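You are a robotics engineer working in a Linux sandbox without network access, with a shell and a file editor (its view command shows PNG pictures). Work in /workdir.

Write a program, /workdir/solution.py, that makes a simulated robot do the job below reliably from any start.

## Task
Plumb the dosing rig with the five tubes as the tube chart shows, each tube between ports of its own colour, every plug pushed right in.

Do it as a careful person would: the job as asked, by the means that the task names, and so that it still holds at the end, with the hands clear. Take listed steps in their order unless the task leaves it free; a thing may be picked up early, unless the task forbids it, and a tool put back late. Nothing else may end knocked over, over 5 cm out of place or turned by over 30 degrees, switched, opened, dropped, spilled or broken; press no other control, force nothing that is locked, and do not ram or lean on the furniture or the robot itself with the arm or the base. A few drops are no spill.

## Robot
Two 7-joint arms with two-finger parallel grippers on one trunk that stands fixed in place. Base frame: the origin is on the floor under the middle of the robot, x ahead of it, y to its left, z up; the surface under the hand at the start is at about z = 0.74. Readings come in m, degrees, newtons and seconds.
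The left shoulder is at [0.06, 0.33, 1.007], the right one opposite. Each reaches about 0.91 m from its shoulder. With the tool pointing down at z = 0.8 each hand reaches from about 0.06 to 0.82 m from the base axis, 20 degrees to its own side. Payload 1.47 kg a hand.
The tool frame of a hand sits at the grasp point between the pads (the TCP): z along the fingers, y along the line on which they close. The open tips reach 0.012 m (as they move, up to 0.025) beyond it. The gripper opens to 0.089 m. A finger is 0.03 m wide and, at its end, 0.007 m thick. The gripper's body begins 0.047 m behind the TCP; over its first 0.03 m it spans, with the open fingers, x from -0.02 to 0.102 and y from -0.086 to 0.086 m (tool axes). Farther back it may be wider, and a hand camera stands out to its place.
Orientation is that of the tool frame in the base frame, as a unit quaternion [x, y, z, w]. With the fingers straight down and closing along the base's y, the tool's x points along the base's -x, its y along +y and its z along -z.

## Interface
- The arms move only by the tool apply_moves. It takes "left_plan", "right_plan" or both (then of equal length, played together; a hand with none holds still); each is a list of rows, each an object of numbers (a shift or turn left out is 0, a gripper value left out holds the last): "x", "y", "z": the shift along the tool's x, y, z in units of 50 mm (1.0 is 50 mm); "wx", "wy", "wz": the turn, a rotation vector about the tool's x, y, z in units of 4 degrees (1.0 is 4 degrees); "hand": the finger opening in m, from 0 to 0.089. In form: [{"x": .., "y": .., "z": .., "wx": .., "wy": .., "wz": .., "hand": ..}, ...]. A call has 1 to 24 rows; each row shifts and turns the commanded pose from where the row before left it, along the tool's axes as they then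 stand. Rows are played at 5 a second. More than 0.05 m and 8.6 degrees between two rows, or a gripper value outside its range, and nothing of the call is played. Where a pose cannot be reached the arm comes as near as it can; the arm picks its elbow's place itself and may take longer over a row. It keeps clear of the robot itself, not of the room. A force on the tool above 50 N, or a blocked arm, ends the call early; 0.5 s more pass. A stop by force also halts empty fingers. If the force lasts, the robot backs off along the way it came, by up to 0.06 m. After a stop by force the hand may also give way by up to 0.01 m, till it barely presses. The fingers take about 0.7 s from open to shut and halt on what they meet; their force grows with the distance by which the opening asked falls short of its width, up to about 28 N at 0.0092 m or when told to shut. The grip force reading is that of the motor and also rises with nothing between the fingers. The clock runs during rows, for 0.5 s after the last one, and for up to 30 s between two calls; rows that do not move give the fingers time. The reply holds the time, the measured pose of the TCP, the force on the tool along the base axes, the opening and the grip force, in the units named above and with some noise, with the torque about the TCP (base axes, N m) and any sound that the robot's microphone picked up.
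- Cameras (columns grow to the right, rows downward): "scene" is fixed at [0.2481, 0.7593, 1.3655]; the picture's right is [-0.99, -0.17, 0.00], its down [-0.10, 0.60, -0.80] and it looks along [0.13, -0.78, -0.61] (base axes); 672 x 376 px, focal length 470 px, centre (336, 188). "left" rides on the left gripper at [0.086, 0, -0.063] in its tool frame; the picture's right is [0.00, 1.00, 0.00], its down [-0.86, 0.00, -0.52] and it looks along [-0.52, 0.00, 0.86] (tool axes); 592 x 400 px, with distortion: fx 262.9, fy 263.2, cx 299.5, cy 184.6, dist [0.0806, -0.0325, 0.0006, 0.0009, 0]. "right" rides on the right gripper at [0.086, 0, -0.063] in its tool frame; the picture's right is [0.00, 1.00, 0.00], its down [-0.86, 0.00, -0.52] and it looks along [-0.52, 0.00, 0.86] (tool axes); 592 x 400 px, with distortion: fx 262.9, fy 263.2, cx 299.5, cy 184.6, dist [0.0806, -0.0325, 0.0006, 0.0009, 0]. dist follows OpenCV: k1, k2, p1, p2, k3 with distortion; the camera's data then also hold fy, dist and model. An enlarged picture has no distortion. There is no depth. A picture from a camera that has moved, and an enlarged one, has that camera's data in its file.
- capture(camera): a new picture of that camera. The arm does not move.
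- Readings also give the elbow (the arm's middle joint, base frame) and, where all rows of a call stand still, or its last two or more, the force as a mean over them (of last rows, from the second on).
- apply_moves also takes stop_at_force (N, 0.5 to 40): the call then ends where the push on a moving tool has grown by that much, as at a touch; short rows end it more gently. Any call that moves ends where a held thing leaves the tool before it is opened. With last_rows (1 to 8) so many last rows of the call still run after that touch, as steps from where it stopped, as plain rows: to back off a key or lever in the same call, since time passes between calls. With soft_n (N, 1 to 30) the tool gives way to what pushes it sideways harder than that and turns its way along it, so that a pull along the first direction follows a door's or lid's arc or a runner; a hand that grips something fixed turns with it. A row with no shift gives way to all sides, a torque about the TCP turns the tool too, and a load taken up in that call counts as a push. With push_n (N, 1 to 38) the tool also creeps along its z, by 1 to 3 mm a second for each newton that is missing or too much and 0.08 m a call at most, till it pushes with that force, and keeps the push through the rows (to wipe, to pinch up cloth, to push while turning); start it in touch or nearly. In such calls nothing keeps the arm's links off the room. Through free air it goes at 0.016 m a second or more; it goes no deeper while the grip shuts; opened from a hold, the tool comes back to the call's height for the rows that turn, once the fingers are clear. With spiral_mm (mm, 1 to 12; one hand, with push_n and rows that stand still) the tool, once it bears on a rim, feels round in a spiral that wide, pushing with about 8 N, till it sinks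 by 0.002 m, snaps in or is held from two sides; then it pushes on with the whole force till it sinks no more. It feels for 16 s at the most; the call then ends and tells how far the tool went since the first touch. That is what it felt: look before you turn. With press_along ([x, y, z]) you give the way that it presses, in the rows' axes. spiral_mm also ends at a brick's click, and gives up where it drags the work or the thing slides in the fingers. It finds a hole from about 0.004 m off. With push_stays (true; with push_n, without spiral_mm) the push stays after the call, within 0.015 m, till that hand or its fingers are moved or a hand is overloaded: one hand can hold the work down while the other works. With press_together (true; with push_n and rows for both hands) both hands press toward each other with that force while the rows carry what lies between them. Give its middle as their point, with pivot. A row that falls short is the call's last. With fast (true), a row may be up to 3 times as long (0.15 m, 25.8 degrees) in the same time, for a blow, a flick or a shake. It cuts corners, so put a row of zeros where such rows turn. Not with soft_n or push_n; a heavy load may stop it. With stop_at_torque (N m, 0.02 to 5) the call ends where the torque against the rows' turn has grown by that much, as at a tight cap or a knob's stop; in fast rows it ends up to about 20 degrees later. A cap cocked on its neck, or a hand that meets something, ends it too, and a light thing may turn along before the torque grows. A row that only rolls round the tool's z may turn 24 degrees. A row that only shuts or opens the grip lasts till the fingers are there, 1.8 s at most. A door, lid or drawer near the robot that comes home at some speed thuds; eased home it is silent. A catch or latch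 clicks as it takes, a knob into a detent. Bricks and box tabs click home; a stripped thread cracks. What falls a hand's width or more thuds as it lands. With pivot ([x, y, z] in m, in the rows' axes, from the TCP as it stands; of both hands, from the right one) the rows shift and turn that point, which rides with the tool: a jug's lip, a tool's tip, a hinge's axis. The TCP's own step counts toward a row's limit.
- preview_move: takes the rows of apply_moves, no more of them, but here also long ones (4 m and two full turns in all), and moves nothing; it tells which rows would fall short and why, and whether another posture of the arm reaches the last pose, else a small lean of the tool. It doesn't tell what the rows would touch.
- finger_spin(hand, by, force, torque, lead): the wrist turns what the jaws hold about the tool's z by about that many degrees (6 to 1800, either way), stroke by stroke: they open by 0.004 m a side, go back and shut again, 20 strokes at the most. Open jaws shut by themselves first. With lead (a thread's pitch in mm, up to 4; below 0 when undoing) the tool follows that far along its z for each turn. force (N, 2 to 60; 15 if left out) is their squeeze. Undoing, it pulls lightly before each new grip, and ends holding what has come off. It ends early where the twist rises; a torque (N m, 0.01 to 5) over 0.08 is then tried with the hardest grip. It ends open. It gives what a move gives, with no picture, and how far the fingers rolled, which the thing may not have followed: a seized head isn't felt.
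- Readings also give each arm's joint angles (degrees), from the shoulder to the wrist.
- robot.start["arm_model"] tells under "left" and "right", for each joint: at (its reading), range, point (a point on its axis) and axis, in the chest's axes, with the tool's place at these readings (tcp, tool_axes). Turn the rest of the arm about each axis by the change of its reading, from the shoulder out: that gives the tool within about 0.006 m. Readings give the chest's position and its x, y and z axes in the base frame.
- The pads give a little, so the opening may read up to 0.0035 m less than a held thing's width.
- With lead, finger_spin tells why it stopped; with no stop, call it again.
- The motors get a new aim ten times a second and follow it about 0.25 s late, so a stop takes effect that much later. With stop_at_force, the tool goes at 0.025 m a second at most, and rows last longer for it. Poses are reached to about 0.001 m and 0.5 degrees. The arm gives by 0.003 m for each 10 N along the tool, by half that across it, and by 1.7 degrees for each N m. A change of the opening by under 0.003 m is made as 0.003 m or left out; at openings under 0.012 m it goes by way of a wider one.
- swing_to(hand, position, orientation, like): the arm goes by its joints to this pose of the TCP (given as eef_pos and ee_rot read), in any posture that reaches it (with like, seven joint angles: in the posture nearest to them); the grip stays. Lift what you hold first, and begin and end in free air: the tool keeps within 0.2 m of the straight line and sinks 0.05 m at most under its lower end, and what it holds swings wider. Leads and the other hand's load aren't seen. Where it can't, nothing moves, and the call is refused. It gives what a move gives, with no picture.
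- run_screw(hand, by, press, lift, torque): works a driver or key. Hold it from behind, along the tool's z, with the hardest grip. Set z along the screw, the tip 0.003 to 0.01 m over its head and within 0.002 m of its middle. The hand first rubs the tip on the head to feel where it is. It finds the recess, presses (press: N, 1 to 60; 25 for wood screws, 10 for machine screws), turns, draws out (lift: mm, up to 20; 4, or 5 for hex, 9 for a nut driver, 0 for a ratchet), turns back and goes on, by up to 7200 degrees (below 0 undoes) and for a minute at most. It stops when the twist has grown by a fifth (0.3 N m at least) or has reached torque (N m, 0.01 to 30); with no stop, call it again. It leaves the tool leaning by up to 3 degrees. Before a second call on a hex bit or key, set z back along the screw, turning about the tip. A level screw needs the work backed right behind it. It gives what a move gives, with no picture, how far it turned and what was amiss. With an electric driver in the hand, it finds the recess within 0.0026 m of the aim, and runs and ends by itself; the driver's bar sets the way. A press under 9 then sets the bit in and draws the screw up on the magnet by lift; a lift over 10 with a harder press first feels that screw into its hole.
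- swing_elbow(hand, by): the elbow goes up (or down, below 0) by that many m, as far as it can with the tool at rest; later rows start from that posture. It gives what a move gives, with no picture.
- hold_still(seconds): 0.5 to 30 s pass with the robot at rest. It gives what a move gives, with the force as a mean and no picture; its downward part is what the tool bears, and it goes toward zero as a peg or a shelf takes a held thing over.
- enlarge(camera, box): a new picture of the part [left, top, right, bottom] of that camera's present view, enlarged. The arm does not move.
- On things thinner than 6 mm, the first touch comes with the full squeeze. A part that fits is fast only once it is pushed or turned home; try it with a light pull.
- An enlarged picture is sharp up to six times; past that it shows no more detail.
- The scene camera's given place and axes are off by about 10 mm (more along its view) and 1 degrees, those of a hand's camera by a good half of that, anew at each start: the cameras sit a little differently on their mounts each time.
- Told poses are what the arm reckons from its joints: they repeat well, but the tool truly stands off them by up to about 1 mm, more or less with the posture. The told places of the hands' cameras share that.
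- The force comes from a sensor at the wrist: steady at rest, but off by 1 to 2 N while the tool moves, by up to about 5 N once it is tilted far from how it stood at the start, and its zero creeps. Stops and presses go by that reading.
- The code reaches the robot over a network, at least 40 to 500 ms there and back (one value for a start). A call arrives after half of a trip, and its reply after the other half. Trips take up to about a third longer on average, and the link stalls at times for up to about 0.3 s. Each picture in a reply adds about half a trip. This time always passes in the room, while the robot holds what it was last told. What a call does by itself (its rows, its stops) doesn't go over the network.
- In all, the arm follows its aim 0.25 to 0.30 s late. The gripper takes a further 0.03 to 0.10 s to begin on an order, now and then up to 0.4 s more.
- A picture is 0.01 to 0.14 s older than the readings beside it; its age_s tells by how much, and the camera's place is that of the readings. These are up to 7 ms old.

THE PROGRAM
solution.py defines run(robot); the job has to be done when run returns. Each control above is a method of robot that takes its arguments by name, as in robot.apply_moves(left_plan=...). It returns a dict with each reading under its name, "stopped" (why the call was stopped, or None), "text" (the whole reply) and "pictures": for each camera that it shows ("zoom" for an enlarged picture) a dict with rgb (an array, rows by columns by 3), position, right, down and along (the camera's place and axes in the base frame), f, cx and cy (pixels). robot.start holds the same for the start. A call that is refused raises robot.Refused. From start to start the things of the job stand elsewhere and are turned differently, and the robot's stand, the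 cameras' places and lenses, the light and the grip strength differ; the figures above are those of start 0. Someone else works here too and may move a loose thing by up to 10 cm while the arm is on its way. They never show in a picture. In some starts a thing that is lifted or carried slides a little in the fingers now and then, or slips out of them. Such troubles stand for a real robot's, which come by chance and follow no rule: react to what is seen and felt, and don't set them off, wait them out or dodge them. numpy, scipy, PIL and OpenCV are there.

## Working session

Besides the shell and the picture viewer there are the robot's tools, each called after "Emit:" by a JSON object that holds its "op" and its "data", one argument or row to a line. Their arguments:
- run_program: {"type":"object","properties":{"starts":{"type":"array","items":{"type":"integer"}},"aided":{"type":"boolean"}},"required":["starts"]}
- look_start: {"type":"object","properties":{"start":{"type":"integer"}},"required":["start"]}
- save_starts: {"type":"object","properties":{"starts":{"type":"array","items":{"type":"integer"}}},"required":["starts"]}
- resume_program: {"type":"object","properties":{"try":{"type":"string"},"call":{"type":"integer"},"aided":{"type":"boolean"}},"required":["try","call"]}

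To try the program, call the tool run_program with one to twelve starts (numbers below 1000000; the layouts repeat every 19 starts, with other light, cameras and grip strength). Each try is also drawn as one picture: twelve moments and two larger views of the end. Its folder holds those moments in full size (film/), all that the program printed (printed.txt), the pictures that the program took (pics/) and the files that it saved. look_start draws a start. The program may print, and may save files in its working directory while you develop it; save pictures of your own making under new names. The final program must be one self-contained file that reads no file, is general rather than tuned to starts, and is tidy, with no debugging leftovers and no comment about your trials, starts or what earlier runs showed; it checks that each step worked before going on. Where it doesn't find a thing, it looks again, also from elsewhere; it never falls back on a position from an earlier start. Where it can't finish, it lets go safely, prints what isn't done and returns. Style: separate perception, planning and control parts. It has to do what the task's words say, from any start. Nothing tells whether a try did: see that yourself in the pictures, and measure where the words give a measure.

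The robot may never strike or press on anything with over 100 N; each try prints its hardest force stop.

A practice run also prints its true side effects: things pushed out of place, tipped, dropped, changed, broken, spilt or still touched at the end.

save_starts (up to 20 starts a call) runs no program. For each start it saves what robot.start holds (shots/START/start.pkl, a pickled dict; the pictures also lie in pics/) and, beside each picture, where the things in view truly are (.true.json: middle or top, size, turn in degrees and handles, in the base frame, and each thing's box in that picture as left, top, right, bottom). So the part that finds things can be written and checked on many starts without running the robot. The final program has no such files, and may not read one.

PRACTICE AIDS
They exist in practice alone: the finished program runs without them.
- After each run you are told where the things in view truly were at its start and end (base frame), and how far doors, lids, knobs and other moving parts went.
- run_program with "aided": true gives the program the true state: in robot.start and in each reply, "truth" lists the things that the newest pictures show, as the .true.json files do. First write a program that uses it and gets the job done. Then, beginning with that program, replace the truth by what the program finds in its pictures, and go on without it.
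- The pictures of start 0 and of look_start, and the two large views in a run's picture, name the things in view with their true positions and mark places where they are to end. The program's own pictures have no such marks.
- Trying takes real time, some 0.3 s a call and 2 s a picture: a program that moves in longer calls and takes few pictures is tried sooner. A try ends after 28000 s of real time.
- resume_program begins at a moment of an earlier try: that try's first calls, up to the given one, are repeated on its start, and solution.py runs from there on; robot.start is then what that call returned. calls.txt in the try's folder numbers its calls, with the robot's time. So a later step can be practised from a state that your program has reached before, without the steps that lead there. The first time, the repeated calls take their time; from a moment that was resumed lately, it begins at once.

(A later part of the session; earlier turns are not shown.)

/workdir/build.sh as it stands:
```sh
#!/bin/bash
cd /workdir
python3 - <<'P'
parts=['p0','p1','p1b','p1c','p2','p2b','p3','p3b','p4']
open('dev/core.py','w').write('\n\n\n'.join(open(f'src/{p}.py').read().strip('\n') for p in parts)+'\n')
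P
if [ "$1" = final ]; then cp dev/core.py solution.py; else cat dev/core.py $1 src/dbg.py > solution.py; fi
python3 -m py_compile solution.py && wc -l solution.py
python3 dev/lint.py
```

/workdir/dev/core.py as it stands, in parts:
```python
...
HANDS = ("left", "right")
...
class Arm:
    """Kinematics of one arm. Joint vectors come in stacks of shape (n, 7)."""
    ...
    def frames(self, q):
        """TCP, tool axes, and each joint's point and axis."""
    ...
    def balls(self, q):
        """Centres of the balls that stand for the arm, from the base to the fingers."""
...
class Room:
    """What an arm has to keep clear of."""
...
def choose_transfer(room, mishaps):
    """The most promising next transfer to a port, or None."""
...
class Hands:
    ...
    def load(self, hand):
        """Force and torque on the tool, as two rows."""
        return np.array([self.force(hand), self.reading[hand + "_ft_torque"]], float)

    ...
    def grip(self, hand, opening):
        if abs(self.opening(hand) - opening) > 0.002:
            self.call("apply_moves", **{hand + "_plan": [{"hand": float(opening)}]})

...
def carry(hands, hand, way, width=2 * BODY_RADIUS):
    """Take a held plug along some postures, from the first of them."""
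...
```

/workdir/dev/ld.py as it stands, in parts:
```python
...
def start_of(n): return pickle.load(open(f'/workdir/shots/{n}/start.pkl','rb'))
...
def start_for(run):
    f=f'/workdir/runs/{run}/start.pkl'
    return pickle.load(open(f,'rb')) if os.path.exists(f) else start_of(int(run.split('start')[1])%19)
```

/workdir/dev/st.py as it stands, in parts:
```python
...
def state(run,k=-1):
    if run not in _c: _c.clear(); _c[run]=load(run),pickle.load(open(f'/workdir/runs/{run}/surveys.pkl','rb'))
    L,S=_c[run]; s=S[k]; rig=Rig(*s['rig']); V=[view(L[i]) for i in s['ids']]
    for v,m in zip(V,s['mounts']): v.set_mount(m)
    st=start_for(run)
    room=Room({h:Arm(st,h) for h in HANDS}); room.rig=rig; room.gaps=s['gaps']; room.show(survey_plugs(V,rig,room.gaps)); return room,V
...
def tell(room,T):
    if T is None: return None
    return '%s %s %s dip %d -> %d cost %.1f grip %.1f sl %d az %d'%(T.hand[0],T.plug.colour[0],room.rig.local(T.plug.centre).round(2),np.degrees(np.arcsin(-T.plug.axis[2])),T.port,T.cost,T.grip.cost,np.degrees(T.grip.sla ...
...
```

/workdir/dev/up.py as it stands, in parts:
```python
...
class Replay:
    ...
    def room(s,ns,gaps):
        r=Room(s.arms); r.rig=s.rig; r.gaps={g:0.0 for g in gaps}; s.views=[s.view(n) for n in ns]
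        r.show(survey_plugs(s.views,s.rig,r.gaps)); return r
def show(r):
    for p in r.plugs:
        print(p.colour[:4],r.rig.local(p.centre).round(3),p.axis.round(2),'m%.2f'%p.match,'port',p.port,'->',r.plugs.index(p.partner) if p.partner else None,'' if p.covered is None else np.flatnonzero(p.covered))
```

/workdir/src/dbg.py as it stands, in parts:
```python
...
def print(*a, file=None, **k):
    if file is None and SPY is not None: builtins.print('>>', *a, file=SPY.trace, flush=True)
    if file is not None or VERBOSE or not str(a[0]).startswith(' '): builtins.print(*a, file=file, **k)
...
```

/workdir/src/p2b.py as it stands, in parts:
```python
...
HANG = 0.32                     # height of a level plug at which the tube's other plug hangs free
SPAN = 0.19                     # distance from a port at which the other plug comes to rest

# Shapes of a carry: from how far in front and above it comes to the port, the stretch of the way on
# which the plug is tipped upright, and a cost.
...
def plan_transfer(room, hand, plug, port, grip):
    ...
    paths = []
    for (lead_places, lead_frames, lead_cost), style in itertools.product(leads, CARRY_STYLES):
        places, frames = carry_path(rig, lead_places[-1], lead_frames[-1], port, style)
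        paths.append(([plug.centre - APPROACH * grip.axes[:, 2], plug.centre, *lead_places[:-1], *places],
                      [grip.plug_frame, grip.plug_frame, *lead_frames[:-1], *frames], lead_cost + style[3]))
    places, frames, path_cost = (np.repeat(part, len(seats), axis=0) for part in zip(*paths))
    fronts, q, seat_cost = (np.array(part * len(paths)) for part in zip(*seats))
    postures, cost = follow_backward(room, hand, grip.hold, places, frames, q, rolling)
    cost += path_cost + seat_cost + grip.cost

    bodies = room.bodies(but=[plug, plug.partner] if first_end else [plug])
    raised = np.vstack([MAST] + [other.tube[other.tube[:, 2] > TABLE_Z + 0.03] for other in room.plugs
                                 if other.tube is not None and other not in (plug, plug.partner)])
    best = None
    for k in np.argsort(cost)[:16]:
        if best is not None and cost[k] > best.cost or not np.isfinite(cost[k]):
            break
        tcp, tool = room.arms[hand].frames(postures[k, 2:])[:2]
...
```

```bash
cd /workdir; cat dev/mkstates.py dev/st.py; cat > dev/t78.py <<'P'
from ld import *
import re
arms={h:Arm(start_of(0),h) for h in HANDS}
rows=[]
for f in sorted(glob.glob('/workdir/runs/*/trace.txt')):
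    if int(f.split('/')[-2][:3])<23: continue
    ref=0; A={h:Arm(start_for(f.split('/')[-2]),h) for h in HANDS}
    for l in open(f):
        if l.startswith('REFUSED swing'): ref+=1
        elif ' q [' in l:
            w=l.split(); h={'l':'left','r':'right'}[w[2]]
            q=np.radians(eval(re.search(r'q (\[.*?\])',l).group(1)))
            if w[1]=='swing' or ref:
                b=A[h].balls(q[None])[0]; r=Arm.BALL_RADII
                own=(np.linalg.norm(b[9:,None]-b[None,:4],axis=-1)-r[9:,None]-r[:4])
                rows.append((np.degrees(q[3]),own.min(),ref>0,w[1]=='apply',*np.unravel_index(own.argmin(),own.shape)))
            ref=0
R=np.array(rows,float); print(len(R))
for lo,hi in ((0,150),(150,155),(155,160),(160,163),(163,166),(166,170),(170,174),(174,180)):
    m=(R[:,0]>=lo)&(R[:,0]<hi); print('elbow',lo,hi,m.sum(),'after refusal',R[m,2].sum(),'slide',R[m,3].sum())
for lo,hi in ((-1,0.01),(0.01,0.02),(0.02,0.03),(0.03,0.04),(0.04,0.05),(0.05,0.06),(0.06,0.08),(0.08,0.1),(0.1,1)):
    m=(R[:,1]>=lo)&(R[:,1]<hi); print('own',lo,hi,m.sum(),'after refusal',R[m,2].sum(),'slide',R[m,3].sum())
for lo,hi in ((-1,0.02),(0.02,0.04),(0.04,0.06),(0.06,0.08),(0.08,1)):
    print(lo,hi,[ '%d/%d'%(R[m,3].sum(),m.sum()) for a,b in ((150,160),(160,163),(163,166),(166,170),(170,180)) for m in [(R[:,1]>=lo)&(R[:,1]<hi)&(R[:,0]>=a)&(R[:,0]<b)]])
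P
python3 dev/t78.py
```

```text
from st import *
# cache of surveyed rooms: (run,k) -> plugs, for planner tests
out={}
for run in sorted(os.listdir('/workdir/runs')):
    if not run.startswith(tuple(sys.argv[2:])): continue
    S=pickle.load(open(f'/workdir/runs/{run}/surveys.pkl','rb'))
    for k in range(len(S)):
        if len(S[k]['gaps'])==10: continue
        room,V=state(run,k); out[run,k]=(room.rig,room.gaps,room.plugs)
pickle.dump(out,open(sys.argv[1],'wb')); print(len(out))
from ld import *
_c={}
def state(run,k=-1):
    if run not in _c: _c.clear(); _c[run]=load(run),pickle.load(open(f'/workdir/runs/{run}/surveys.pkl','rb'))
    L,S=_c[run]; s=S[k]; rig=Rig(*s['rig']); V=[view(L[i]) for i in s['ids']]
    for v,m in zip(V,s['mounts']): v.set_mount(m)
    st=start_for(run)
    room=Room({h:Arm(st,h) for h in HANDS}); room.rig=rig; room.gaps=s['gaps']; room.show(survey_plugs(V,rig,room.gaps)); return room,V
def show(room,V,S=1.4):
    ims=[]
    for v in V[:4]:
        im=big(v,S)
        for p in room.plugs: draw_plug(v,p,im,S)
        ims.append(im)
    cv2.imwrite('/workdir/dev/v.png',np.vstack([np.hstack(ims[:2]),np.hstack(ims[2:])]))
def tell(room,T):
    if T is None: return None
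    return '%s %s %s dip %d -> %d cost %.1f grip %.1f sl %d az %d'%(T.hand[0],T.plug.colour[0],room.rig.local(T.plug.centre).round(2),np.degrees(np.arcsin(-T.plug.axis[2])),T.port,T.cost,T.grip.cost,np.degrees(T.grip.slant).round(),np.degrees(np.arcsin(T.front[1])).round())
def why(room):
    for p in room.plugs:
        if p.port is None: print('  ',p.colour[:4],room.rig.local(p.centre).round(3),p.axis.round(2),'m%.2f'%p.match,'->',p.partner and p.partner.port,'%.2f'%getattr(p,'score',0))
    for cost,plug,port in open_moves(room):
        G=plan_grips(room,plug,slant_for(port))
        print('  move %.1f'%cost,plug.colour[0],room.rig.local(plug.centre).round(2),port,'grips',len(G),[(len(seat_postures(room,h,G[0].hold,port)),(lambda t:t and (round(t.cost,1),t.info))(plan_transfer(room,h,plug,port,G[0]))) for h in HANDS] if G else '')
if __name__=='__main__':
    for a in sys.argv[1:]:
        run,k=(a.split(':')+['-1'])[:2]; room,V=state(run,int(k)); print(a,room.rig.pose); why(room); show(room,V)
16939
elbow 0 150 15899 after refusal 135.0 slide 20.0
elbow 150 155 457 after refusal 10.0 slide 1.0
elbow 155 160 246 after refusal 3.0 slide 0.0
elbow 160 163 110 after refusal 0.0 slide 0.0
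elbow 163 166 69 after refusal 7.0 slide 5.0
elbow 166 170 93 after refusal 42.0 slide 23.0
elbow 170 174 35 after refusal 2.0 slide 1.0
elbow 174 180 30 after refusal 10.0 slide 6.0
own -1 0.01 1 after refusal 0.0 slide 0.0
own 0.01 0.02 10 after refusal 3.0 slide 2.0
own 0.02 0.03 10 after refusal 3.0 slide 2.0
own 0.03 0.04 24 after refusal 5.0 slide 3.0
own 0.04 0.05 22 after refusal 1.0 slide 0.0
own 0.05 0.06 34 after refusal 10.0 slide 5.0
own 0.06 0.08 89 after refusal 32.0 slide 18.0
own 0.08 0.1 134 after refusal 8.0 slide 5.0
own 0.1 1 16615 after refusal 147.0 slide 21.0
-1 0.02 ['0/0', '0/0', '0/0', '0/1', '2/10']
0.02 0.04 ['0/0', '0/2', '0/1', '0/1', '5/30']
0.04 0.06 ['0/0', '0/8', '0/4', '5/19', '0/25']
0.06 0.08 ['0/2', '0/2', '0/13', '18/72', '0/0']
0.08 1 ['1/701', '0/98', '5/51', '0/0', '0/0']
```

```bash
cd /workdir; cat > dev/t79.py <<'P'
import glob,re,pickle
out=[];n=0
for f in sorted(glob.glob('/workdir/runs/*/trace.txt')):
    run=f.split('/')[-2]
    if int(run[:3])<30: continue
    k=None; cur=None
    for l in list(open(f))+['SURVEY 99']:
        if l.startswith('SURVEY') or l.startswith('TRANSFER'):
            if cur and cur[3]>163: print(*cur); out.append(cur[:2])
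            cur=None
            if l.startswith('SURVEY'): k=int(l.split()[1])
            else: cur=[run,k,l.strip()[9:],0,0]; n+=1
        elif cur and l.startswith('REFUSED'): cur[4]+=1
        elif cur and ' q [' in l and re.search(r' o 0.01[345]',l):
            cur[3]=max(cur[3],eval(re.search(r'q (\[.*?\])',l).group(1))[3])
print(n,len(out)); pickle.dump(out,open('dev/folded.pkl','wb'))
P
python3 dev/t79.py
```

```text
030_start128 11 r g [-0.27 -0.29  0.01] dip -13 -> 2 cost 3.3 grip 0.5 sl 84 d3.5 o34 az -12 180 0
030_start14 8 r g [-0.22 -0.27  0.01] dip -2 -> 2 cost 3.3 grip 0.3 sl 84 d4.5 o34 az -12 170 2
030_start71 9 r b [-0.2  -0.15  0.01] dip 0 -> 5 cost 5.8 grip 0.4 sl 84 d3.9 o34 az 0 165 4
031_start109 7 l b [-0.2   0.25  0.01] dip -4 -> 5 cost 2.8 grip 0.4 sl 84 d4.1 o34 az 12 166 0
031_start109 9 r y [-0.09  0.24  0.01] dip -6 -> 9 cost 7.5 grip 1.0 sl 84 d6.0 o34 az -50 164 0
033_start147 6 l b [-0.23  0.25  0.01] dip -5 -> 5 cost 2.9 grip 0.4 sl 84 d3.9 o34 az 12 171 0
033_start147 10 r y [-0.08 -0.06  0.01] dip -2 -> 9 cost 13.6 grip 5.9 sl 84 d4.5 o25 az -36 169 0
033_start190 6 l g [-0.14  0.16  0.01] dip -2 -> 0 cost 4.2 grip 0.3 sl 84 d4.5 o34 az 50 164 0
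033_start190 8 l b [-0.13  0.02  0.01] dip -2 -> 1 cost 6.2 grip 0.3 sl 84 d4.5 o34 az 36 177 0
033_start191 6 r y [-0.23 -0.17  0.01] dip -2 -> 9 cost 3.1 grip 0.3 sl 84 d4.3 o34 az -50 165 0
033_start192 6 r y [-0.09 -0.11  0.01] dip -2 -> 9 cost 7.5 grip 0.4 sl 84 d5.2 o34 az -50 167 1
033_start192 8 l b [-0.19 -0.35  0.01] dip -4 -> 1 cost 6.6 grip 0.3 sl 84 d4.8 o34 az 50 171 0
033_start194 6 l g [-0.22  0.18  0.01] dip -4 -> 0 cost 5.7 grip 0.3 sl 84 d4.3 o34 az 50 178 0
033_start194 8 r y [-0.05 -0.18  0.01] dip -1 -> 9 cost 11.7 grip 3.2 sl 89 d3.3 o25 az 0 169 11
033_start207 6 r g [-0.23 -0.11  0.01] dip -13 -> 2 cost 4.1 grip 1.1 sl 89 d5.5 o34 az -12 165 1
033_start208 8 r y [-0.06  0.22  0.01] dip -6 -> 9 cost 13.8 grip 4.5 sl 89 d3.0 o21 az -24 174 0
034_start192 1 l b [-0.12  0.2   0.02] dip 29 -> 1 cost 2.7 grip 0.1 sl 84 d7.9 o34 az -36 170 0
034_start192 4 r y [-0.09 -0.11  0.01] dip -1 -> 9 cost 6.7 grip 0.4 sl 84 d5.0 o34 az -50 167 0
034_start196 7 l g [-0.14  0.3   0.01] dip 0 -> 4 cost 4.8 grip 1.1 sl 89 d5.8 o34 az 0 165 1
034_start196 12 r y [-0.05 -0.19  0.01] dip -4 -> 9 cost 9.3 grip 3.7 sl 89 d3.0 o21 az -24 177 25
034_start201 6 l g [-0.21  0.18  0.01] dip -5 -> 0 cost 2.4 grip 0.3 sl 84 d4.4 o34 az 12 166 0
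034_start202 3 l g [-0.13  0.25  0.02] dip 28 -> 0 cost 3.0 grip 0.0 sl 84 d8.6 o34 az 50 165 0
034_start202 7 r y [-0.12 -0.39  0.02] dip 30 -> 9 cost 1.7 grip 0.0 sl 84 d8.6 o34 az 12 166 0
034_start202 8 l g [-0.25 -0.03  0.01] dip -4 -> 6 cost 5.9 grip 0.7 sl 80 d3.2 o34 az -24 173 0
034_start211 4 r y [-0.09 -0.11  0.01] dip -2 -> 9 cost 7.5 grip 0.5 sl 84 d4.6 o34 az -50 167 1
034_start211 8 l g [-0.26  0.1   0.01] dip -1 -> 0 cost 5.1 grip 0.3 sl 84 d4.3 o34 az 50 175 0
034_start230 6 l g [-0.26  0.1   0.01] dip 0 -> 0 cost 5.1 grip 0.3 sl 84 d4.5 o34 az 50 175 0
034_start230 8 r y [-0.09 -0.11  0.01] dip -3 -> 9 cost 7.9 grip 0.7 sl 84 d4.4 o34 az 0 168 12
034_start249 6 l g [-0.26  0.1   0.01] dip -3 -> 0 cost 4.9 grip 0.3 sl 84 d4.5 o34 az 50 174 0
034_start249 8 r y [-0.09 -0.11  0.01] dip -2 -> 9 cost 7.8 grip 0.6 sl 84 d4.7 o34 az 0 168 12
047_start10000 6 l g [-0.14  0.3   0.01] dip 0 -> 4 cost 4.4 grip 1.1 sl 89 d6.5 o34 az 12 164 2
047_start7061 3 l g [-0.14  0.25  0.02] dip 29 -> 0 cost 2.7 grip 1.0 sl 70 d12.1 o34 az 50 164 0
047_start7061 9 l g [-0.25 -0.03  0.01] dip -5 -> 6 cost 5.9 grip 0.7 sl 80 d3.0 o34 az -24 173 0
451 33
```

```bash
cd /workdir; cat > dev/t80.py <<'P'
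from ld import *
import re
seen=set(); rows=[]
for f in sorted(glob.glob('/workdir/runs/*/trace.txt')):
    run=f.split('/')[-2]
    if int(run[:3])<23: continue
    ref=0; A={h:Arm(start_for(run),h) for h in HANDS}
    for l in open(f):
        if l.startswith('REFUSED swing'): ref+=1
        elif ' q [' in l:
            w=l.split(); h={'l':'left','r':'right'}[w[2]]
            qd=eval(re.search(r'q (\[.*?\])',l).group(1)); q=np.radians(qd)
            if (w[1]=='swing' or ref) and qd[3]>162:
                tcp,tool,P,ax=(a[0] for a in A[h].frames(q[None]))
                bad=w[1]=='apply'
                key=(bad,)+tuple(np.round(np.array(qd)/25).astype(int))
                if key not in seen:
                    seen.add(key); s=P[0]
                    rows.append((bad,np.hypot(*(P[4]-s)[:2]),'%s %s %-42s elbow %s wrist %s flange %s tcp %s'%(run[:3],h[0],str(qd).replace(' ',''),*[(p-s).round(2) for p in (P[3],P[4],P[6],tcp)])))
            ref=0
for b,r,t in sorted(rows,key=lambda r:r[1])[:60]: print('BAD' if b else '   ','%.3f'%r,t)
print(len(rows),[round(r[1],3) for r in rows if r[0]])
P
python3 dev/t80.py
```

```text
    0.128 033 l [-1,-57,-12,173,103,44,-125]               elbow [-0.22  0.01  0.2 ] wrist [0.12 0.04 0.12] flange [0.23 0.03 0.07] tcp [ 0.35 -0.06  0.06]
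    0.132 026 l [78,81,-140,170,126,131,-93]               elbow [ 0.09 -0.27  0.09] wrist [0.11 0.08 0.14] flange [0.23 0.08 0.13] tcp [ 0.35 -0.    0.13]
    0.140 034 r [-17,-42,3,177,118,46,150]                 elbow [-0.15  0.05  0.25] wrist [ 0.14 -0.03  0.07] flange [ 0.23 -0.04 -0.02] tcp [ 0.36  0.02 -0.06]
    0.141 034 r [21,-50,18,174,-120,37,145]                elbow [-0.19 -0.05  0.23] wrist [0.1  0.09 0.1 ] flange [0.2  0.14 0.02] tcp [0.35 0.13 0.01]
    0.146 024 l [-68,55,50,171,-41,-69,-86]                elbow [0.13 0.23 0.14] wrist [ 0.14 -0.02 -0.12] flange [ 0.26 -0.02 -0.08] tcp [ 0.39 -0.1  -0.1 ]
    0.147 047 l [31,-36,15,177,38,35,100]                  elbow [-0.12  0.06  0.27] wrist [ 0.1  -0.11  0.05] flange [ 0.17 -0.15 -0.04] tcp [ 0.17 -0.19 -0.19]
    0.151 034 l [35,-35,10,176,32,34,103]                  elbow [-0.11  0.06  0.27] wrist [ 0.11 -0.11  0.05] flange [ 0.18 -0.15 -0.04] tcp [ 0.17 -0.19 -0.18]
    0.152 024 l [46,-41,-24,175,-32,52,-50]                elbow [-0.09  0.13  0.25] wrist [ 0.14 -0.05  0.06] flange [ 0.19 -0.09 -0.04] tcp [ 0.2  -0.07 -0.19]
    0.152 024 l [112,54,-89,177,168,93,-149]               elbow [-0.04 -0.24  0.17] wrist [ 0.15 -0.02 -0.03] flange [ 0.26 -0.02 -0.09] tcp [ 0.38 -0.11 -0.1 ]
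    0.152 026 r [114,67,-142,167,126,81,-99]               elbow [-0.07  0.24  0.15] wrist [ 0.15 -0.03  0.14] flange [ 0.27 -0.06  0.12] tcp [0.41 0.   0.12]
    0.153 024 l [-66,77,48,167,-36,-78,-69]                elbow [0.15 0.25 0.03] wrist [ 0.14 -0.05 -0.14] flange [ 0.26 -0.03 -0.12] tcp [ 0.4  -0.09 -0.14]
BAD 0.153 034 r [-22,-32,2,176,122,57,148]                 elbow [-0.1   0.04  0.28] wrist [ 0.14 -0.05  0.04] flange [ 0.24 -0.05 -0.04] tcp [ 0.37  0.01 -0.07]
    0.153 033 r [110,65,-144,166,118,104,-104]             elbow [-0.06  0.24  0.16] wrist [ 0.15 -0.04  0.15] flange [ 0.27 -0.03  0.12] tcp [0.38 0.07 0.12]
BAD 0.154 024 l [-52,22,40,173,-43,-71,-73]                elbow [0.12 0.1  0.26] wrist [ 0.15  0.02 -0.08] flange [ 0.26 -0.03 -0.04] tcp [ 0.38 -0.11 -0.08]
    0.154 024 l [-53,16,41,174,-45,-66,-70]                elbow [0.1  0.07 0.27] wrist [ 0.15  0.02 -0.07] flange [ 0.26 -0.04 -0.04] tcp [ 0.37 -0.12 -0.09]
    0.156 025 r [25,-43,23,173,-115,50,147]                elbow [-0.16 -0.05  0.25] wrist [0.1  0.12 0.08] flange [0.2  0.15 0.02] tcp [0.35 0.14 0.02]
    0.156 024 l [86,56,-86,176,153,109,-149]               elbow [ 0.07 -0.24  0.16] wrist [ 0.15  0.04 -0.03] flange [ 0.25  0.04 -0.1 ] tcp [ 0.38 -0.04 -0.13]
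    0.158 025 r [108,63,-136,170,120,108,-111]             elbow [-0.04  0.24  0.17] wrist [ 0.15 -0.04  0.11] flange [ 0.27 -0.02  0.07] tcp [0.37 0.08 0.06]
    0.159 024 l [25,-47,3,166,-8,63,-70]                   elbow [-0.16  0.07  0.24] wrist [ 0.14 -0.08  0.14] flange [ 0.21 -0.1   0.04] tcp [ 0.22 -0.08 -0.11]
    0.159 024 r [-6,-46,26,171,-46,-15,-34]                elbow [-0.17  0.04  0.24] wrist [0.15 0.07 0.1 ] flange [0.23 0.16 0.08] tcp [0.35 0.19 0.01]
    0.161 024 l [31,-34,19,174,32,35,107]                  elbow [-0.11  0.05  0.27] wrist [ 0.1  -0.12  0.05] flange [ 0.17 -0.17 -0.04] tcp [ 0.17 -0.2  -0.18]
    0.161 024 l [-47,6,36,174,-48,-63,-64]                 elbow [0.07 0.03 0.29] wrist [ 0.16  0.03 -0.05] flange [ 0.26 -0.04 -0.02] tcp [ 0.36 -0.13 -0.08]
    0.162 024 l [25,-47,16,167,25,56,109]                  elbow [-0.17  0.06  0.24] wrist [ 0.11 -0.12  0.13] flange [ 0.18 -0.16  0.04] tcp [ 0.18 -0.19 -0.11]
    0.162 033 r [104,59,-133,171,132,96,-114]              elbow [-0.02  0.24  0.18] wrist [ 0.15 -0.06  0.09] flange [ 0.27 -0.07  0.06] tcp [ 0.4  -0.01  0.06]
BAD 0.163 034 r [-23,-22,-3,175,124,68,148]                elbow [-0.06  0.02  0.29] wrist [ 0.15 -0.07  0.02] flange [ 0.24 -0.06 -0.06] tcp [ 0.38  0.   -0.07]
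    0.164 024 r [-19,-27,37,175,-14,-36,-68]               elbow [-0.08  0.06  0.28] wrist [0.16 0.05 0.02] flange [0.26 0.11 0.03] tcp [ 0.39  0.15 -0.04]
    0.164 025 l [76,84,-108,174,149,143,-102]              elbow [ 0.12 -0.27  0.05] wrist [0.14 0.08 0.05] flange [0.26 0.07 0.02] tcp [ 0.37 -0.04  0.01]
    0.164 034 r [-33,-19,7,175,127,72,150]                 elbow [-0.04  0.03  0.29] wrist [ 0.15 -0.07  0.01] flange [ 0.24 -0.06 -0.07] tcp [ 0.38 -0.   -0.08]
    0.169 024 l [102,77,-100,174,143,114,-145]             elbow [-0.01 -0.29  0.07] wrist [0.17 0.01 0.02] flange [ 0.28 -0.01 -0.04] tcp [ 0.37 -0.11 -0.08]
    0.169 026 r [102,89,-111,172,130,107,-135]             elbow [-0.01  0.3   0.02] wrist [ 0.17 -0.    0.06] flange [ 0.28 -0.01  0.01] tcp [ 0.38  0.07 -0.06]
    0.169 027 r [57,34,-1,165,39,-72,36]                   elbow [0.11 0.17 0.21] wrist [ 0.1   0.14 -0.14] flange [ 0.21  0.18 -0.12] tcp [ 0.34  0.21 -0.2 ]
    0.169 024 l [98,89,-118,170,110,115,-154]              elbow [ 0.01 -0.3   0.03] wrist [0.17 0.01 0.09] flange [0.26 0.01 0.01] tcp [ 0.34 -0.07 -0.09]
    0.169 024 l [-26,-47,27,167,-85,-37,-10]               elbow [-0.15 -0.1   0.23] wrist [ 0.17 -0.02  0.12] flange [ 0.21 -0.13  0.07] tcp [ 0.32 -0.18 -0.02]
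    0.170 025 r [106,69,-91,174,156,108,-135]              elbow [-0.02  0.28  0.11] wrist [ 0.17  0.01 -0.01] flange [ 0.28  0.03 -0.06] tcp [ 0.38  0.13 -0.1 ]
    0.170 024 l [-46,-13,36,174,-54,-57,-52]               elbow [ 0.01 -0.04  0.3 ] wrist [ 0.17  0.03 -0.01] flange [ 0.25 -0.06  0.01] tcp [ 0.36 -0.13 -0.06]
BAD 0.170 034 r [-33,-11,5,174,130,77,152]                 elbow [-0.    0.01  0.3 ] wrist [ 0.15 -0.08 -0.01] flange [ 0.24 -0.06 -0.09] tcp [ 0.38 -0.01 -0.09]
    0.171 026 l [77,51,-84,173,148,113,-145]               elbow [ 0.1  -0.21  0.18] wrist [ 0.16  0.06 -0.04] flange [ 0.26  0.05 -0.11] tcp [ 0.39 -0.04 -0.13]
    0.172 024 l [94,43,-86,173,157,99,-151]                elbow [ 0.04 -0.21  0.21] wrist [ 0.17  0.   -0.04] flange [ 0.27 -0.01 -0.1 ] tcp [ 0.4  -0.09 -0.12]
    0.173 025 l [8,-43,-7,164,-12,59,-84]                  elbow [-0.16  0.03  0.25] wrist [0.17 0.   0.14] flange [0.25 0.   0.04] tcp [ 0.25  0.01 -0.11]
    0.173 024 l [64,-44,10,163,-87,52,27]                  elbow [-0.08  0.15  0.25] wrist [ 0.04 -0.17  0.15] flange [ 0.11 -0.26  0.09] tcp [ 0.25 -0.29  0.05]
    0.174 025 l [11,-32,-18,171,-22,41,-80]                elbow [-0.11  0.04  0.27] wrist [0.17 0.02 0.06] flange [ 0.25  0.02 -0.03] tcp [ 0.25  0.03 -0.18]
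    0.177 033 r [80,76,-105,172,154,122,-105]              elbow [0.1  0.27 0.08] wrist [ 0.16 -0.07  0.04] flange [ 0.28 -0.09  0.01] tcp [ 0.41 -0.01  0.01]
    0.177 024 l [17,-44,-20,164,-17,60,-80]                elbow [-0.16  0.07  0.25] wrist [0.18 0.03 0.13] flange [0.25 0.01 0.04] tcp [ 0.25  0.02 -0.11]
    0.177 024 l [46,-44,-17,163,-46,57,-146]               elbow [-0.11  0.13  0.25] wrist [ 0.16 -0.07  0.14] flange [ 0.24 -0.11  0.06] tcp [ 0.3  -0.07 -0.08]
    0.178 024 l [42,-34,-25,170,-30,48,-52]                elbow [-0.08  0.1   0.27] wrist [ 0.17 -0.05  0.07] flange [ 0.23 -0.08 -0.03] tcp [ 0.23 -0.06 -0.18]
    0.179 025 l [11,-22,26,172,-95,44,94]                  elbow [-0.07 -0.01  0.29] wrist [ 0.14 -0.11  0.03] flange [ 0.21 -0.12 -0.08] tcp [ 0.32 -0.05 -0.15]
    0.179 024 r [-32,-5,38,172,-20,-58,-66]                elbow [0.03 0.02 0.3 ] wrist [ 0.18  0.02 -0.02] flange [0.28 0.07 0.01] tcp [ 0.41  0.13 -0.04]
    0.179 030 r [44,-30,-13,170,-28,56,-35]                elbow [-0.07 -0.08  0.28] wrist [0.15 0.09 0.06] flange [ 0.2   0.11 -0.05] tcp [ 0.19  0.06 -0.19]
    0.180 024 l [101,89,-114,169,123,121,-147]             elbow [-0.01 -0.3   0.03] wrist [ 0.18 -0.    0.08] flange [ 0.28 -0.02  0.01] tcp [ 0.36 -0.13 -0.06]
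    0.180 024 l [16,-32,-28,170,-23,41,-81]                elbow [-0.1   0.06  0.27] wrist [0.18 0.04 0.06] flange [ 0.25  0.03 -0.03] tcp [ 0.25  0.03 -0.18]
    0.181 034 l [18,-28,3,170,-107,28,109]                 elbow [-0.09  0.03  0.28] wrist [ 0.17 -0.07  0.06] flange [ 0.23 -0.11 -0.04] tcp [ 0.34 -0.08 -0.13]
    0.182 026 l [91,84,-122,166,103,124,-153]              elbow [ 0.04 -0.29  0.06] wrist [0.18 0.03 0.11] flange [0.27 0.02 0.02] tcp [ 0.34 -0.08 -0.07]
    0.182 025 l [3,-22,11,171,-124,25,101]                 elbow [-0.06 -0.01  0.29] wrist [ 0.18 -0.04  0.04] flange [ 0.22 -0.07 -0.08] tcp [ 0.33 -0.03 -0.17]
    0.184 034 r [-59,-3,30,171,128,81,163]                 elbow [ 0.04 -0.01  0.3 ] wrist [ 0.16 -0.09 -0.02] flange [ 0.25 -0.07 -0.1 ] tcp [ 0.39 -0.01 -0.11]
    0.184 025 l [87,68,-87,171,147,119,-142]               elbow [ 0.07 -0.27  0.11] wrist [ 0.18  0.04 -0.02] flange [ 0.28  0.02 -0.09] tcp [ 0.38 -0.09 -0.13]
    0.185 033 l [88,68,-87,171,148,118,-142]               elbow [ 0.06 -0.27  0.11] wrist [ 0.18  0.03 -0.02] flange [ 0.28  0.02 -0.09] tcp [ 0.38 -0.09 -0.12]
    0.188 025 l [31,-29,14,168,6,49,-22]                   elbow [-0.09  0.04  0.28] wrist [ 0.13 -0.14  0.07] flange [ 0.18 -0.17 -0.04] tcp [ 0.17 -0.15 -0.18]
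    0.190 025 r [99,86,-105,169,134,125,-137]              elbow [0.   0.3  0.03] wrist [ 0.19 -0.    0.05] flange [ 0.29  0.03 -0.01] tcp [ 0.36  0.15 -0.08]
    0.190 024 l [76,32,-77,169,147,99,-152]                elbow [ 0.09 -0.15  0.24] wrist [ 0.19  0.02 -0.05] flange [ 0.28  0.   -0.12] tcp [ 0.4  -0.09 -0.14]
    0.191 024 r [-48,16,44,168,-29,-66,-64]                elbow [ 0.11 -0.06  0.27] wrist [ 0.19 -0.   -0.06] flange [ 0.3   0.04 -0.02] tcp [ 0.43  0.1  -0.07]
124 [np.float64(0.154), np.float64(0.193), np.float64(0.198), np.float64(0.192), np.float64(0.195), np.float64(0.195), np.float64(0.153), np.float64(0.163), np.float64(0.17), np.float64(0.2), np.float64(0.219), np.float64(0.198), np.float64(0.2)]
```

```bash
cd /workdir; cat > dev/t81.py <<'P'
from st import *
import up
F=pickle.load(open('dev/folded.pkl','rb')); out={}
for run,k in F:
    try: room,V=state(run,k)
    except Exception as e: print(run,k,repr(e)); continue
    out[run,k]=(room.rig,room.gaps,room.plugs)
pickle.dump(out,open('dev/foldedstates.pkl','wb')); print(len(out))
P
time python3 dev/t81.py
cat > dev/t82.py <<'P'
from st import *
S=pickle.load(open('dev/foldedstates.pkl','rb'))
for n,((run,k),(rig,gaps,plugs)) in enumerate(S.items()):
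    if n%2!=int(sys.argv[1]): continue
    st=start_for(run); room=Room({h:Arm(st,h) for h in HANDS}); room.rig,room.gaps=rig,gaps; room.show(plugs)
    t=time.time(); T=choose_transfer(room,[])
    print(run[:3],run[9:],k,tell(room,T),T and np.degrees(T.carry[-9:,3]).round().astype(int),T and int(np.degrees(T.carry[:,3].max())),'%.0fs'%(time.time()-t),flush=True)
P
export OMP_NUM_THREADS=1 OPENBLAS_NUM_THREADS=1; python3 dev/t82.py 0 > dev/o0.txt & python3 dev/t82.py 1 > dev/o1.txt; wait; sort dev/o0.txt dev/o1.txt | tee dev/before.txt
```

```text
33
030 128 11 r g [-0.27 -0.29  0.01] dip -13 -> 2 cost 3.3 grip 0.5 sl 84 az -12 [128 131 134 135 136 136 135 135 133] 172 10s
030 14 8 r g [-0.22 -0.27  0.01] dip -2 -> 2 cost 3.3 grip 0.3 sl 84 az -12 [132 135 137 138 138 137 135 135 133] 168 16s
030 71 9 r b [-0.2  -0.15  0.01] dip -1 -> 5 cost 5.8 grip 0.3 sl 84 az 0 [156 154 150 145 142 142 146 145 139] 165 17s
031 109 7 l b [-0.2   0.25  0.01] dip -4 -> 5 cost 2.8 grip 0.4 sl 84 az 12 [125 129 131 133 134 134 133 132 131] 165 10s
031 109 9 r y [-0.09  0.24  0.01] dip -6 -> 9 cost 7.5 grip 1.0 sl 84 az -50 [ 85 105 131 154 164 158 158 150 146] 163 14s
033 147 10 r y [-0.09  0.24  0.01] dip -3 -> 9 cost 7.4 grip 0.9 sl 84 az -50 [ 84 101 128 151 162 159 159 151 146] 162 10s
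033 147 6 l b [-0.23  0.25  0.01] dip -5 -> 5 cost 2.9 grip 0.4 sl 84 az 12 [126 129 131 133 134 134 133 133 132] 168 9s
033 190 6 l g [-0.14  0.16  0.01] dip -2 -> 0 cost 4.2 grip 0.3 sl 84 az 50 [143 147 150 146 144 152 162 155 150] 162 14s
033 190 8 l b [-0.13  0.02  0.01] dip -2 -> 1 cost 6.2 grip 0.3 sl 84 az 36 [ 82 106 133 157 170 175 177 173 169] 177 11s
033 191 6 r y [-0.23 -0.17  0.01] dip -2 -> 9 cost 3.1 grip 0.3 sl 84 az -50 [130 129 125 121 119 129 150 144 139] 163 15s
033 192 6 r y [-0.09 -0.11  0.01] dip -3 -> 9 cost 7.8 grip 0.5 sl 84 az 0 [151 151 150 153 165 169 171 170 169] 171 19s
033 192 8 l b [-0.19 -0.35  0.01] dip 0 -> 1 cost 6.7 grip 0.3 sl 84 az 50 [ 73  80  90 109 136 158 168 171 161] 171 11s
033 194 6 l g [-0.22  0.18  0.01] dip -4 -> 0 cost 5.7 grip 0.3 sl 84 az 50 [142 146 144 141 139 149 163 156 151] 177 17s
033 194 8 r y [-0.05 -0.18  0.01] dip -1 -> 9 cost 11.7 grip 3.2 sl 89 az 0 [150 149 149 150 156 166 170 169 169] 169 8s
033 207 6 r g [-0.23 -0.11  0.01] dip -13 -> 2 cost 4.1 grip 1.1 sl 89 az -12 [133 136 137 139 140 140 139 140 139] 153 17s
033 208 8 r y [-0.06  0.22  0.01] dip -6 -> 9 cost 13.8 grip 4.5 sl 89 az -24 [ 91 114 140 162 173 175 173 168 163] 174 4s
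034 192 1 l b [-0.12  0.2   0.02] dip 29 -> 1 cost 2.7 grip 0.1 sl 84 az -36 [154 164 170 170 167 160 150 148 147] 170 22s
034 192 4 r y [-0.09 -0.11  0.01] dip -1 -> 9 cost 6.7 grip 0.4 sl 84 az -50 [ 71  76  84  99 125 148 161 167 162] 167 22s
034 196 12 r y [-0.08  0.12  0.01] dip -1 -> 9 cost 6.1 grip 2.4 sl 84 az -50 [143 145 146 146 138 130 136 154 146] 153 8s
034 196 7 l g [-0.14  0.3   0.01] dip 0 -> 4 cost 4.8 grip 1.1 sl 89 az 0 [124 126 127 127 127 127 125 126 126] 163 14s
034 201 6 l g [-0.21  0.18  0.01] dip -5 -> 0 cost 2.4 grip 0.3 sl 84 az 12 [161 166 165 163 159 155 151 148 141] 165 13s
034 202 3 l g [-0.13  0.25  0.02] dip 28 -> 0 cost 3.0 grip 0.0 sl 84 az 50 [162 160 157 155 156 155 153 150 144] 164 17s
034 202 7 r y [-0.12 -0.39  0.02] dip 30 -> 9 cost 1.7 grip 0.0 sl 84 az 12 [153 157 162 167 167 164 158 157 156] 167 8s
034 202 8 l g [-0.25 -0.03  0.01] dip -4 -> 6 cost 5.9 grip 0.7 sl 80 az -24 [121 117 109 101 102 113 132 126 122] 175 11s
034 211 4 r y [-0.09 -0.11  0.01] dip -2 -> 9 cost 7.5 grip 0.5 sl 84 az -50 [ 70  81  97 123 149 165 173 167 162] 172 27s
034 211 8 l g [-0.26  0.1   0.01] dip -1 -> 0 cost 5.1 grip 0.3 sl 84 az 50 [142 146 144 141 139 149 163 156 151] 172 12s
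034 230 6 l g [-0.26  0.1   0.01] dip 0 -> 0 cost 5.1 grip 0.3 sl 84 az 50 [142 146 144 141 139 149 163 156 151] 173 16s
034 230 8 r y [-0.09 -0.11  0.01] dip -3 -> 9 cost 7.9 grip 0.7 sl 84 az 0 [151 150 150 153 165 169 171 170 169] 171 9s
034 249 6 l g [-0.26  0.1   0.01] dip -3 -> 0 cost 4.9 grip 0.3 sl 84 az 50 [142 146 144 141 139 148 162 155 151] 170 16s
034 249 8 r y [-0.09 -0.11  0.01] dip -2 -> 9 cost 7.8 grip 0.6 sl 84 az 0 [151 151 150 152 164 169 172 170 169] 171 7s
047 10000 6 l g [-0.14  0.3   0.01] dip 0 -> 4 cost 4.4 grip 1.1 sl 89 az 12 [129 132 134 136 137 137 136 136 135] 163 12s
047 7061 3 l g [-0.14  0.25  0.02] dip 29 -> 0 cost 2.7 grip 1.0 sl 70 az 50 [160 158 155 152 154 154 154 152 148] 162 18s
047 7061 9 l g [-0.25 -0.03  0.01] dip -5 -> 6 cost 5.9 grip 0.7 sl 80 az -24 [121 117 108 100 101 111 131 126 122] 175 12s
real	1m33.638s
user	1m19.184s
sys	0m0.861s
```

```bash
cd /workdir; python3 - <<'P'
f='src/p2b.py'
s=open(f).read()
def rep(a,b):
    global s
    assert s.count(a)==1,a
    s=s.replace(a,b)
rep('''    cost += path_cost + seat_cost + grip.cost
''','''    cost += path_cost + seat_cost + grip.cost + 6 * np.clip(postures[:, -5:, 3] - FOLDED, 0, None).sum(1)
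''')
rep('''SPAN = 0.19                     # distance from a port at which the other plug comes to rest
''','''SPAN = 0.19                     # distance from a port at which the other plug comes to rest
FOLDED = np.radians(163)        # with its elbow bent further, an arm can get stuck on the way down to a port
''')
open(f,'w').write(s)
P
./build.sh final; cat > dev/t83.py <<'P'
from up import *
import st
R=Replay('045_start10000')
mis=[]
for ns in ([566,568,571,573],[588,591,594,596],[612,614,617,620],[612,614,617,620],[612,614,617,620]):
    r=R.room(ns,range(8)); 
    T=choose_transfer(r,mis)
    print(st.tell(r,T),T and np.degrees(T.carry[-9:,3]).round().astype(int),flush=True)
    mis.append(T)
P
export OMP_NUM_THREADS=1 OPENBLAS_NUM_THREADS=1; python3 dev/t82.py 0 > dev/o0.txt & python3 dev/t82.py 1 > dev/o1.txt; wait; sort dev/o0.txt dev/o1.txt > dev/after.txt; python3 - <<'P'
for a,b in zip(open('dev/before.txt'),open('dev/after.txt')):
    if a.split('[')[2].split(']')[0]!=b.split('[')[2].split(']')[0] or a.split('cost')[1][:5]!=b.split('cost')[1][:5]: print(a+b)
P
python3 dev/t83.py
```

```text
2300 solution.py
undefined: [] unused: []
unused methods: []
long lines: []
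031 109 9 r y [-0.09  0.24  0.01] dip -6 -> 9 cost 7.5 grip 1.0 sl 84 az -50 [ 85 105 131 154 164 158 158 150 146] 163 14s
031 109 9 r y [-0.09  0.24  0.01] dip -6 -> 9 cost 7.6 grip 1.0 sl 84 az -50 [ 85 105 131 154 164 158 158 150 146] 163 14s

033 190 8 l b [-0.13  0.02  0.01] dip -2 -> 1 cost 6.2 grip 0.3 sl 84 az 36 [ 82 106 133 157 170 175 177 173 169] 177 11s
033 190 8 l b [-0.13  0.02  0.01] dip -2 -> 3 cost 5.3 grip 0.3 sl 84 az 0 [174 165 160 158 158 161 161 157 152] 177 12s

033 192 6 r y [-0.09 -0.11  0.01] dip -3 -> 9 cost 7.8 grip 0.5 sl 84 az 0 [151 151 150 153 165 169 171 170 169] 171 19s
033 192 6 r y [-0.09 -0.11  0.01] dip -3 -> 9 cost 8.0 grip 0.5 sl 84 az 24 [151 150 149 149 149 149 152 154 155] 155 20s

033 192 8 l b [-0.19 -0.35  0.01] dip 0 -> 1 cost 6.7 grip 0.3 sl 84 az 50 [ 73  80  90 109 136 158 168 171 161] 171 11s
033 192 8 l b [-0.19 -0.35  0.01] dip 0 -> 1 cost 8.1 grip 0.3 sl 84 az 50 [ 73  80  90 109 136 158 168 171 161] 171 12s

033 194 8 r y [-0.05 -0.18  0.01] dip -1 -> 9 cost 11.7 grip 3.2 sl 89 az 0 [150 149 149 150 156 166 170 169 169] 169 8s
033 194 8 r y [-0.05 -0.18  0.01] dip -1 -> 9 cost 12.1 grip 3.2 sl 89 az 24 [150 148 148 148 148 149 153 154 155] 155 9s

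033 208 8 r y [-0.06  0.22  0.01] dip -6 -> 9 cost 13.8 grip 4.5 sl 89 az -24 [ 91 114 140 162 173 175 173 168 163] 174 4s
033 208 8 r y [-0.06  0.22  0.01] dip -6 -> 9 cost 16.9 grip 4.5 sl 89 az -24 [ 92 115 142 163 171 171 170 166 163] 171 4s

034 192 1 l b [-0.12  0.2   0.02] dip 29 -> 1 cost 2.7 grip 0.1 sl 84 az -36 [154 164 170 170 167 160 150 148 147] 170 22s
034 192 1 l b [-0.12  0.2   0.02] dip 29 -> 1 cost 2.9 grip 1.1 sl 70 az 50 [157 155 152 149 155 158 159 159 157] 159 23s

034 192 4 r y [-0.09 -0.11  0.01] dip -1 -> 9 cost 6.7 grip 0.4 sl 84 az -50 [ 71  76  84  99 125 148 161 167 162] 167 22s
034 192 4 r y [-0.09 -0.11  0.01] dip -1 -> 9 cost 7.1 grip 0.4 sl 84 az -50 [ 71  76  84  99 125 148 161 167 162] 167 20s

034 202 7 r y [-0.12 -0.39  0.02] dip 30 -> 9 cost 1.7 grip 0.0 sl 84 az 12 [153 157 162 167 167 164 158 157 156] 167 8s
034 202 7 l y [-0.12 -0.39  0.02] dip 30 -> 9 cost 1.3 grip 1.0 sl 70 az 0 [ 92 100 107 114 115 116 117 115 111] 117 7s

034 211 4 r y [-0.09 -0.11  0.01] dip -2 -> 9 cost 7.5 grip 0.5 sl 84 az -50 [ 70  81  97 123 149 165 173 167 162] 172 27s
034 211 4 r y [-0.09 -0.11  0.01] dip -2 -> 9 cost 7.9 grip 0.5 sl 84 az 24 [151 150 149 149 149 149 152 154 155] 155 20s

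034 230 8 r y [-0.09 -0.11  0.01] dip -3 -> 9 cost 7.9 grip 0.7 sl 84 az 0 [151 150 150 153 165 169 171 170 169] 171 9s
034 230 8 r y [-0.09 -0.11  0.01] dip -3 -> 9 cost 8.2 grip 0.7 sl 84 az 24 [151 150 149 149 149 149 152 154 155] 155 8s

034 249 8 r y [-0.09 -0.11  0.01] dip -2 -> 9 cost 7.8 grip 0.6 sl 84 az 0 [151 151 150 152 164 169 172 170 169] 171 7s
034 249 8 r y [-0.09 -0.11  0.01] dip -2 -> 9 cost 8.1 grip 0.6 sl 84 az 24 [151 150 149 149 149 149 152 154 155] 155 8s

r y [-0.08  0.12  0.01] dip -1 -> 9 cost 6.1 grip 2.4 sl 84 az -50 [143 146 147 147 138 131 136 154 146]
r y [-0.05 -0.19  0.01] dip -4 -> 9 cost 9.9 grip 7.5 sl 84 az -50 [143 146 147 147 138 131 136 154 146]
r y [-0.08  0.12  0.01] dip -2 -> 9 cost 6.2 grip 2.5 sl 84 az -50 [143 146 147 147 138 131 136 154 146]
r y [-0.05 -0.19  0.01] dip 0 -> 9 cost 9.4 grip 7.1 sl 84 az -50 [143 146 147 147 139 131 136 154 146]
r y [-0.08  0.12  0.01] dip -2 -> 9 cost 6.2 grip 2.5 sl 84 az -50 [143 146 147 147 138 131 136 154 146]
```

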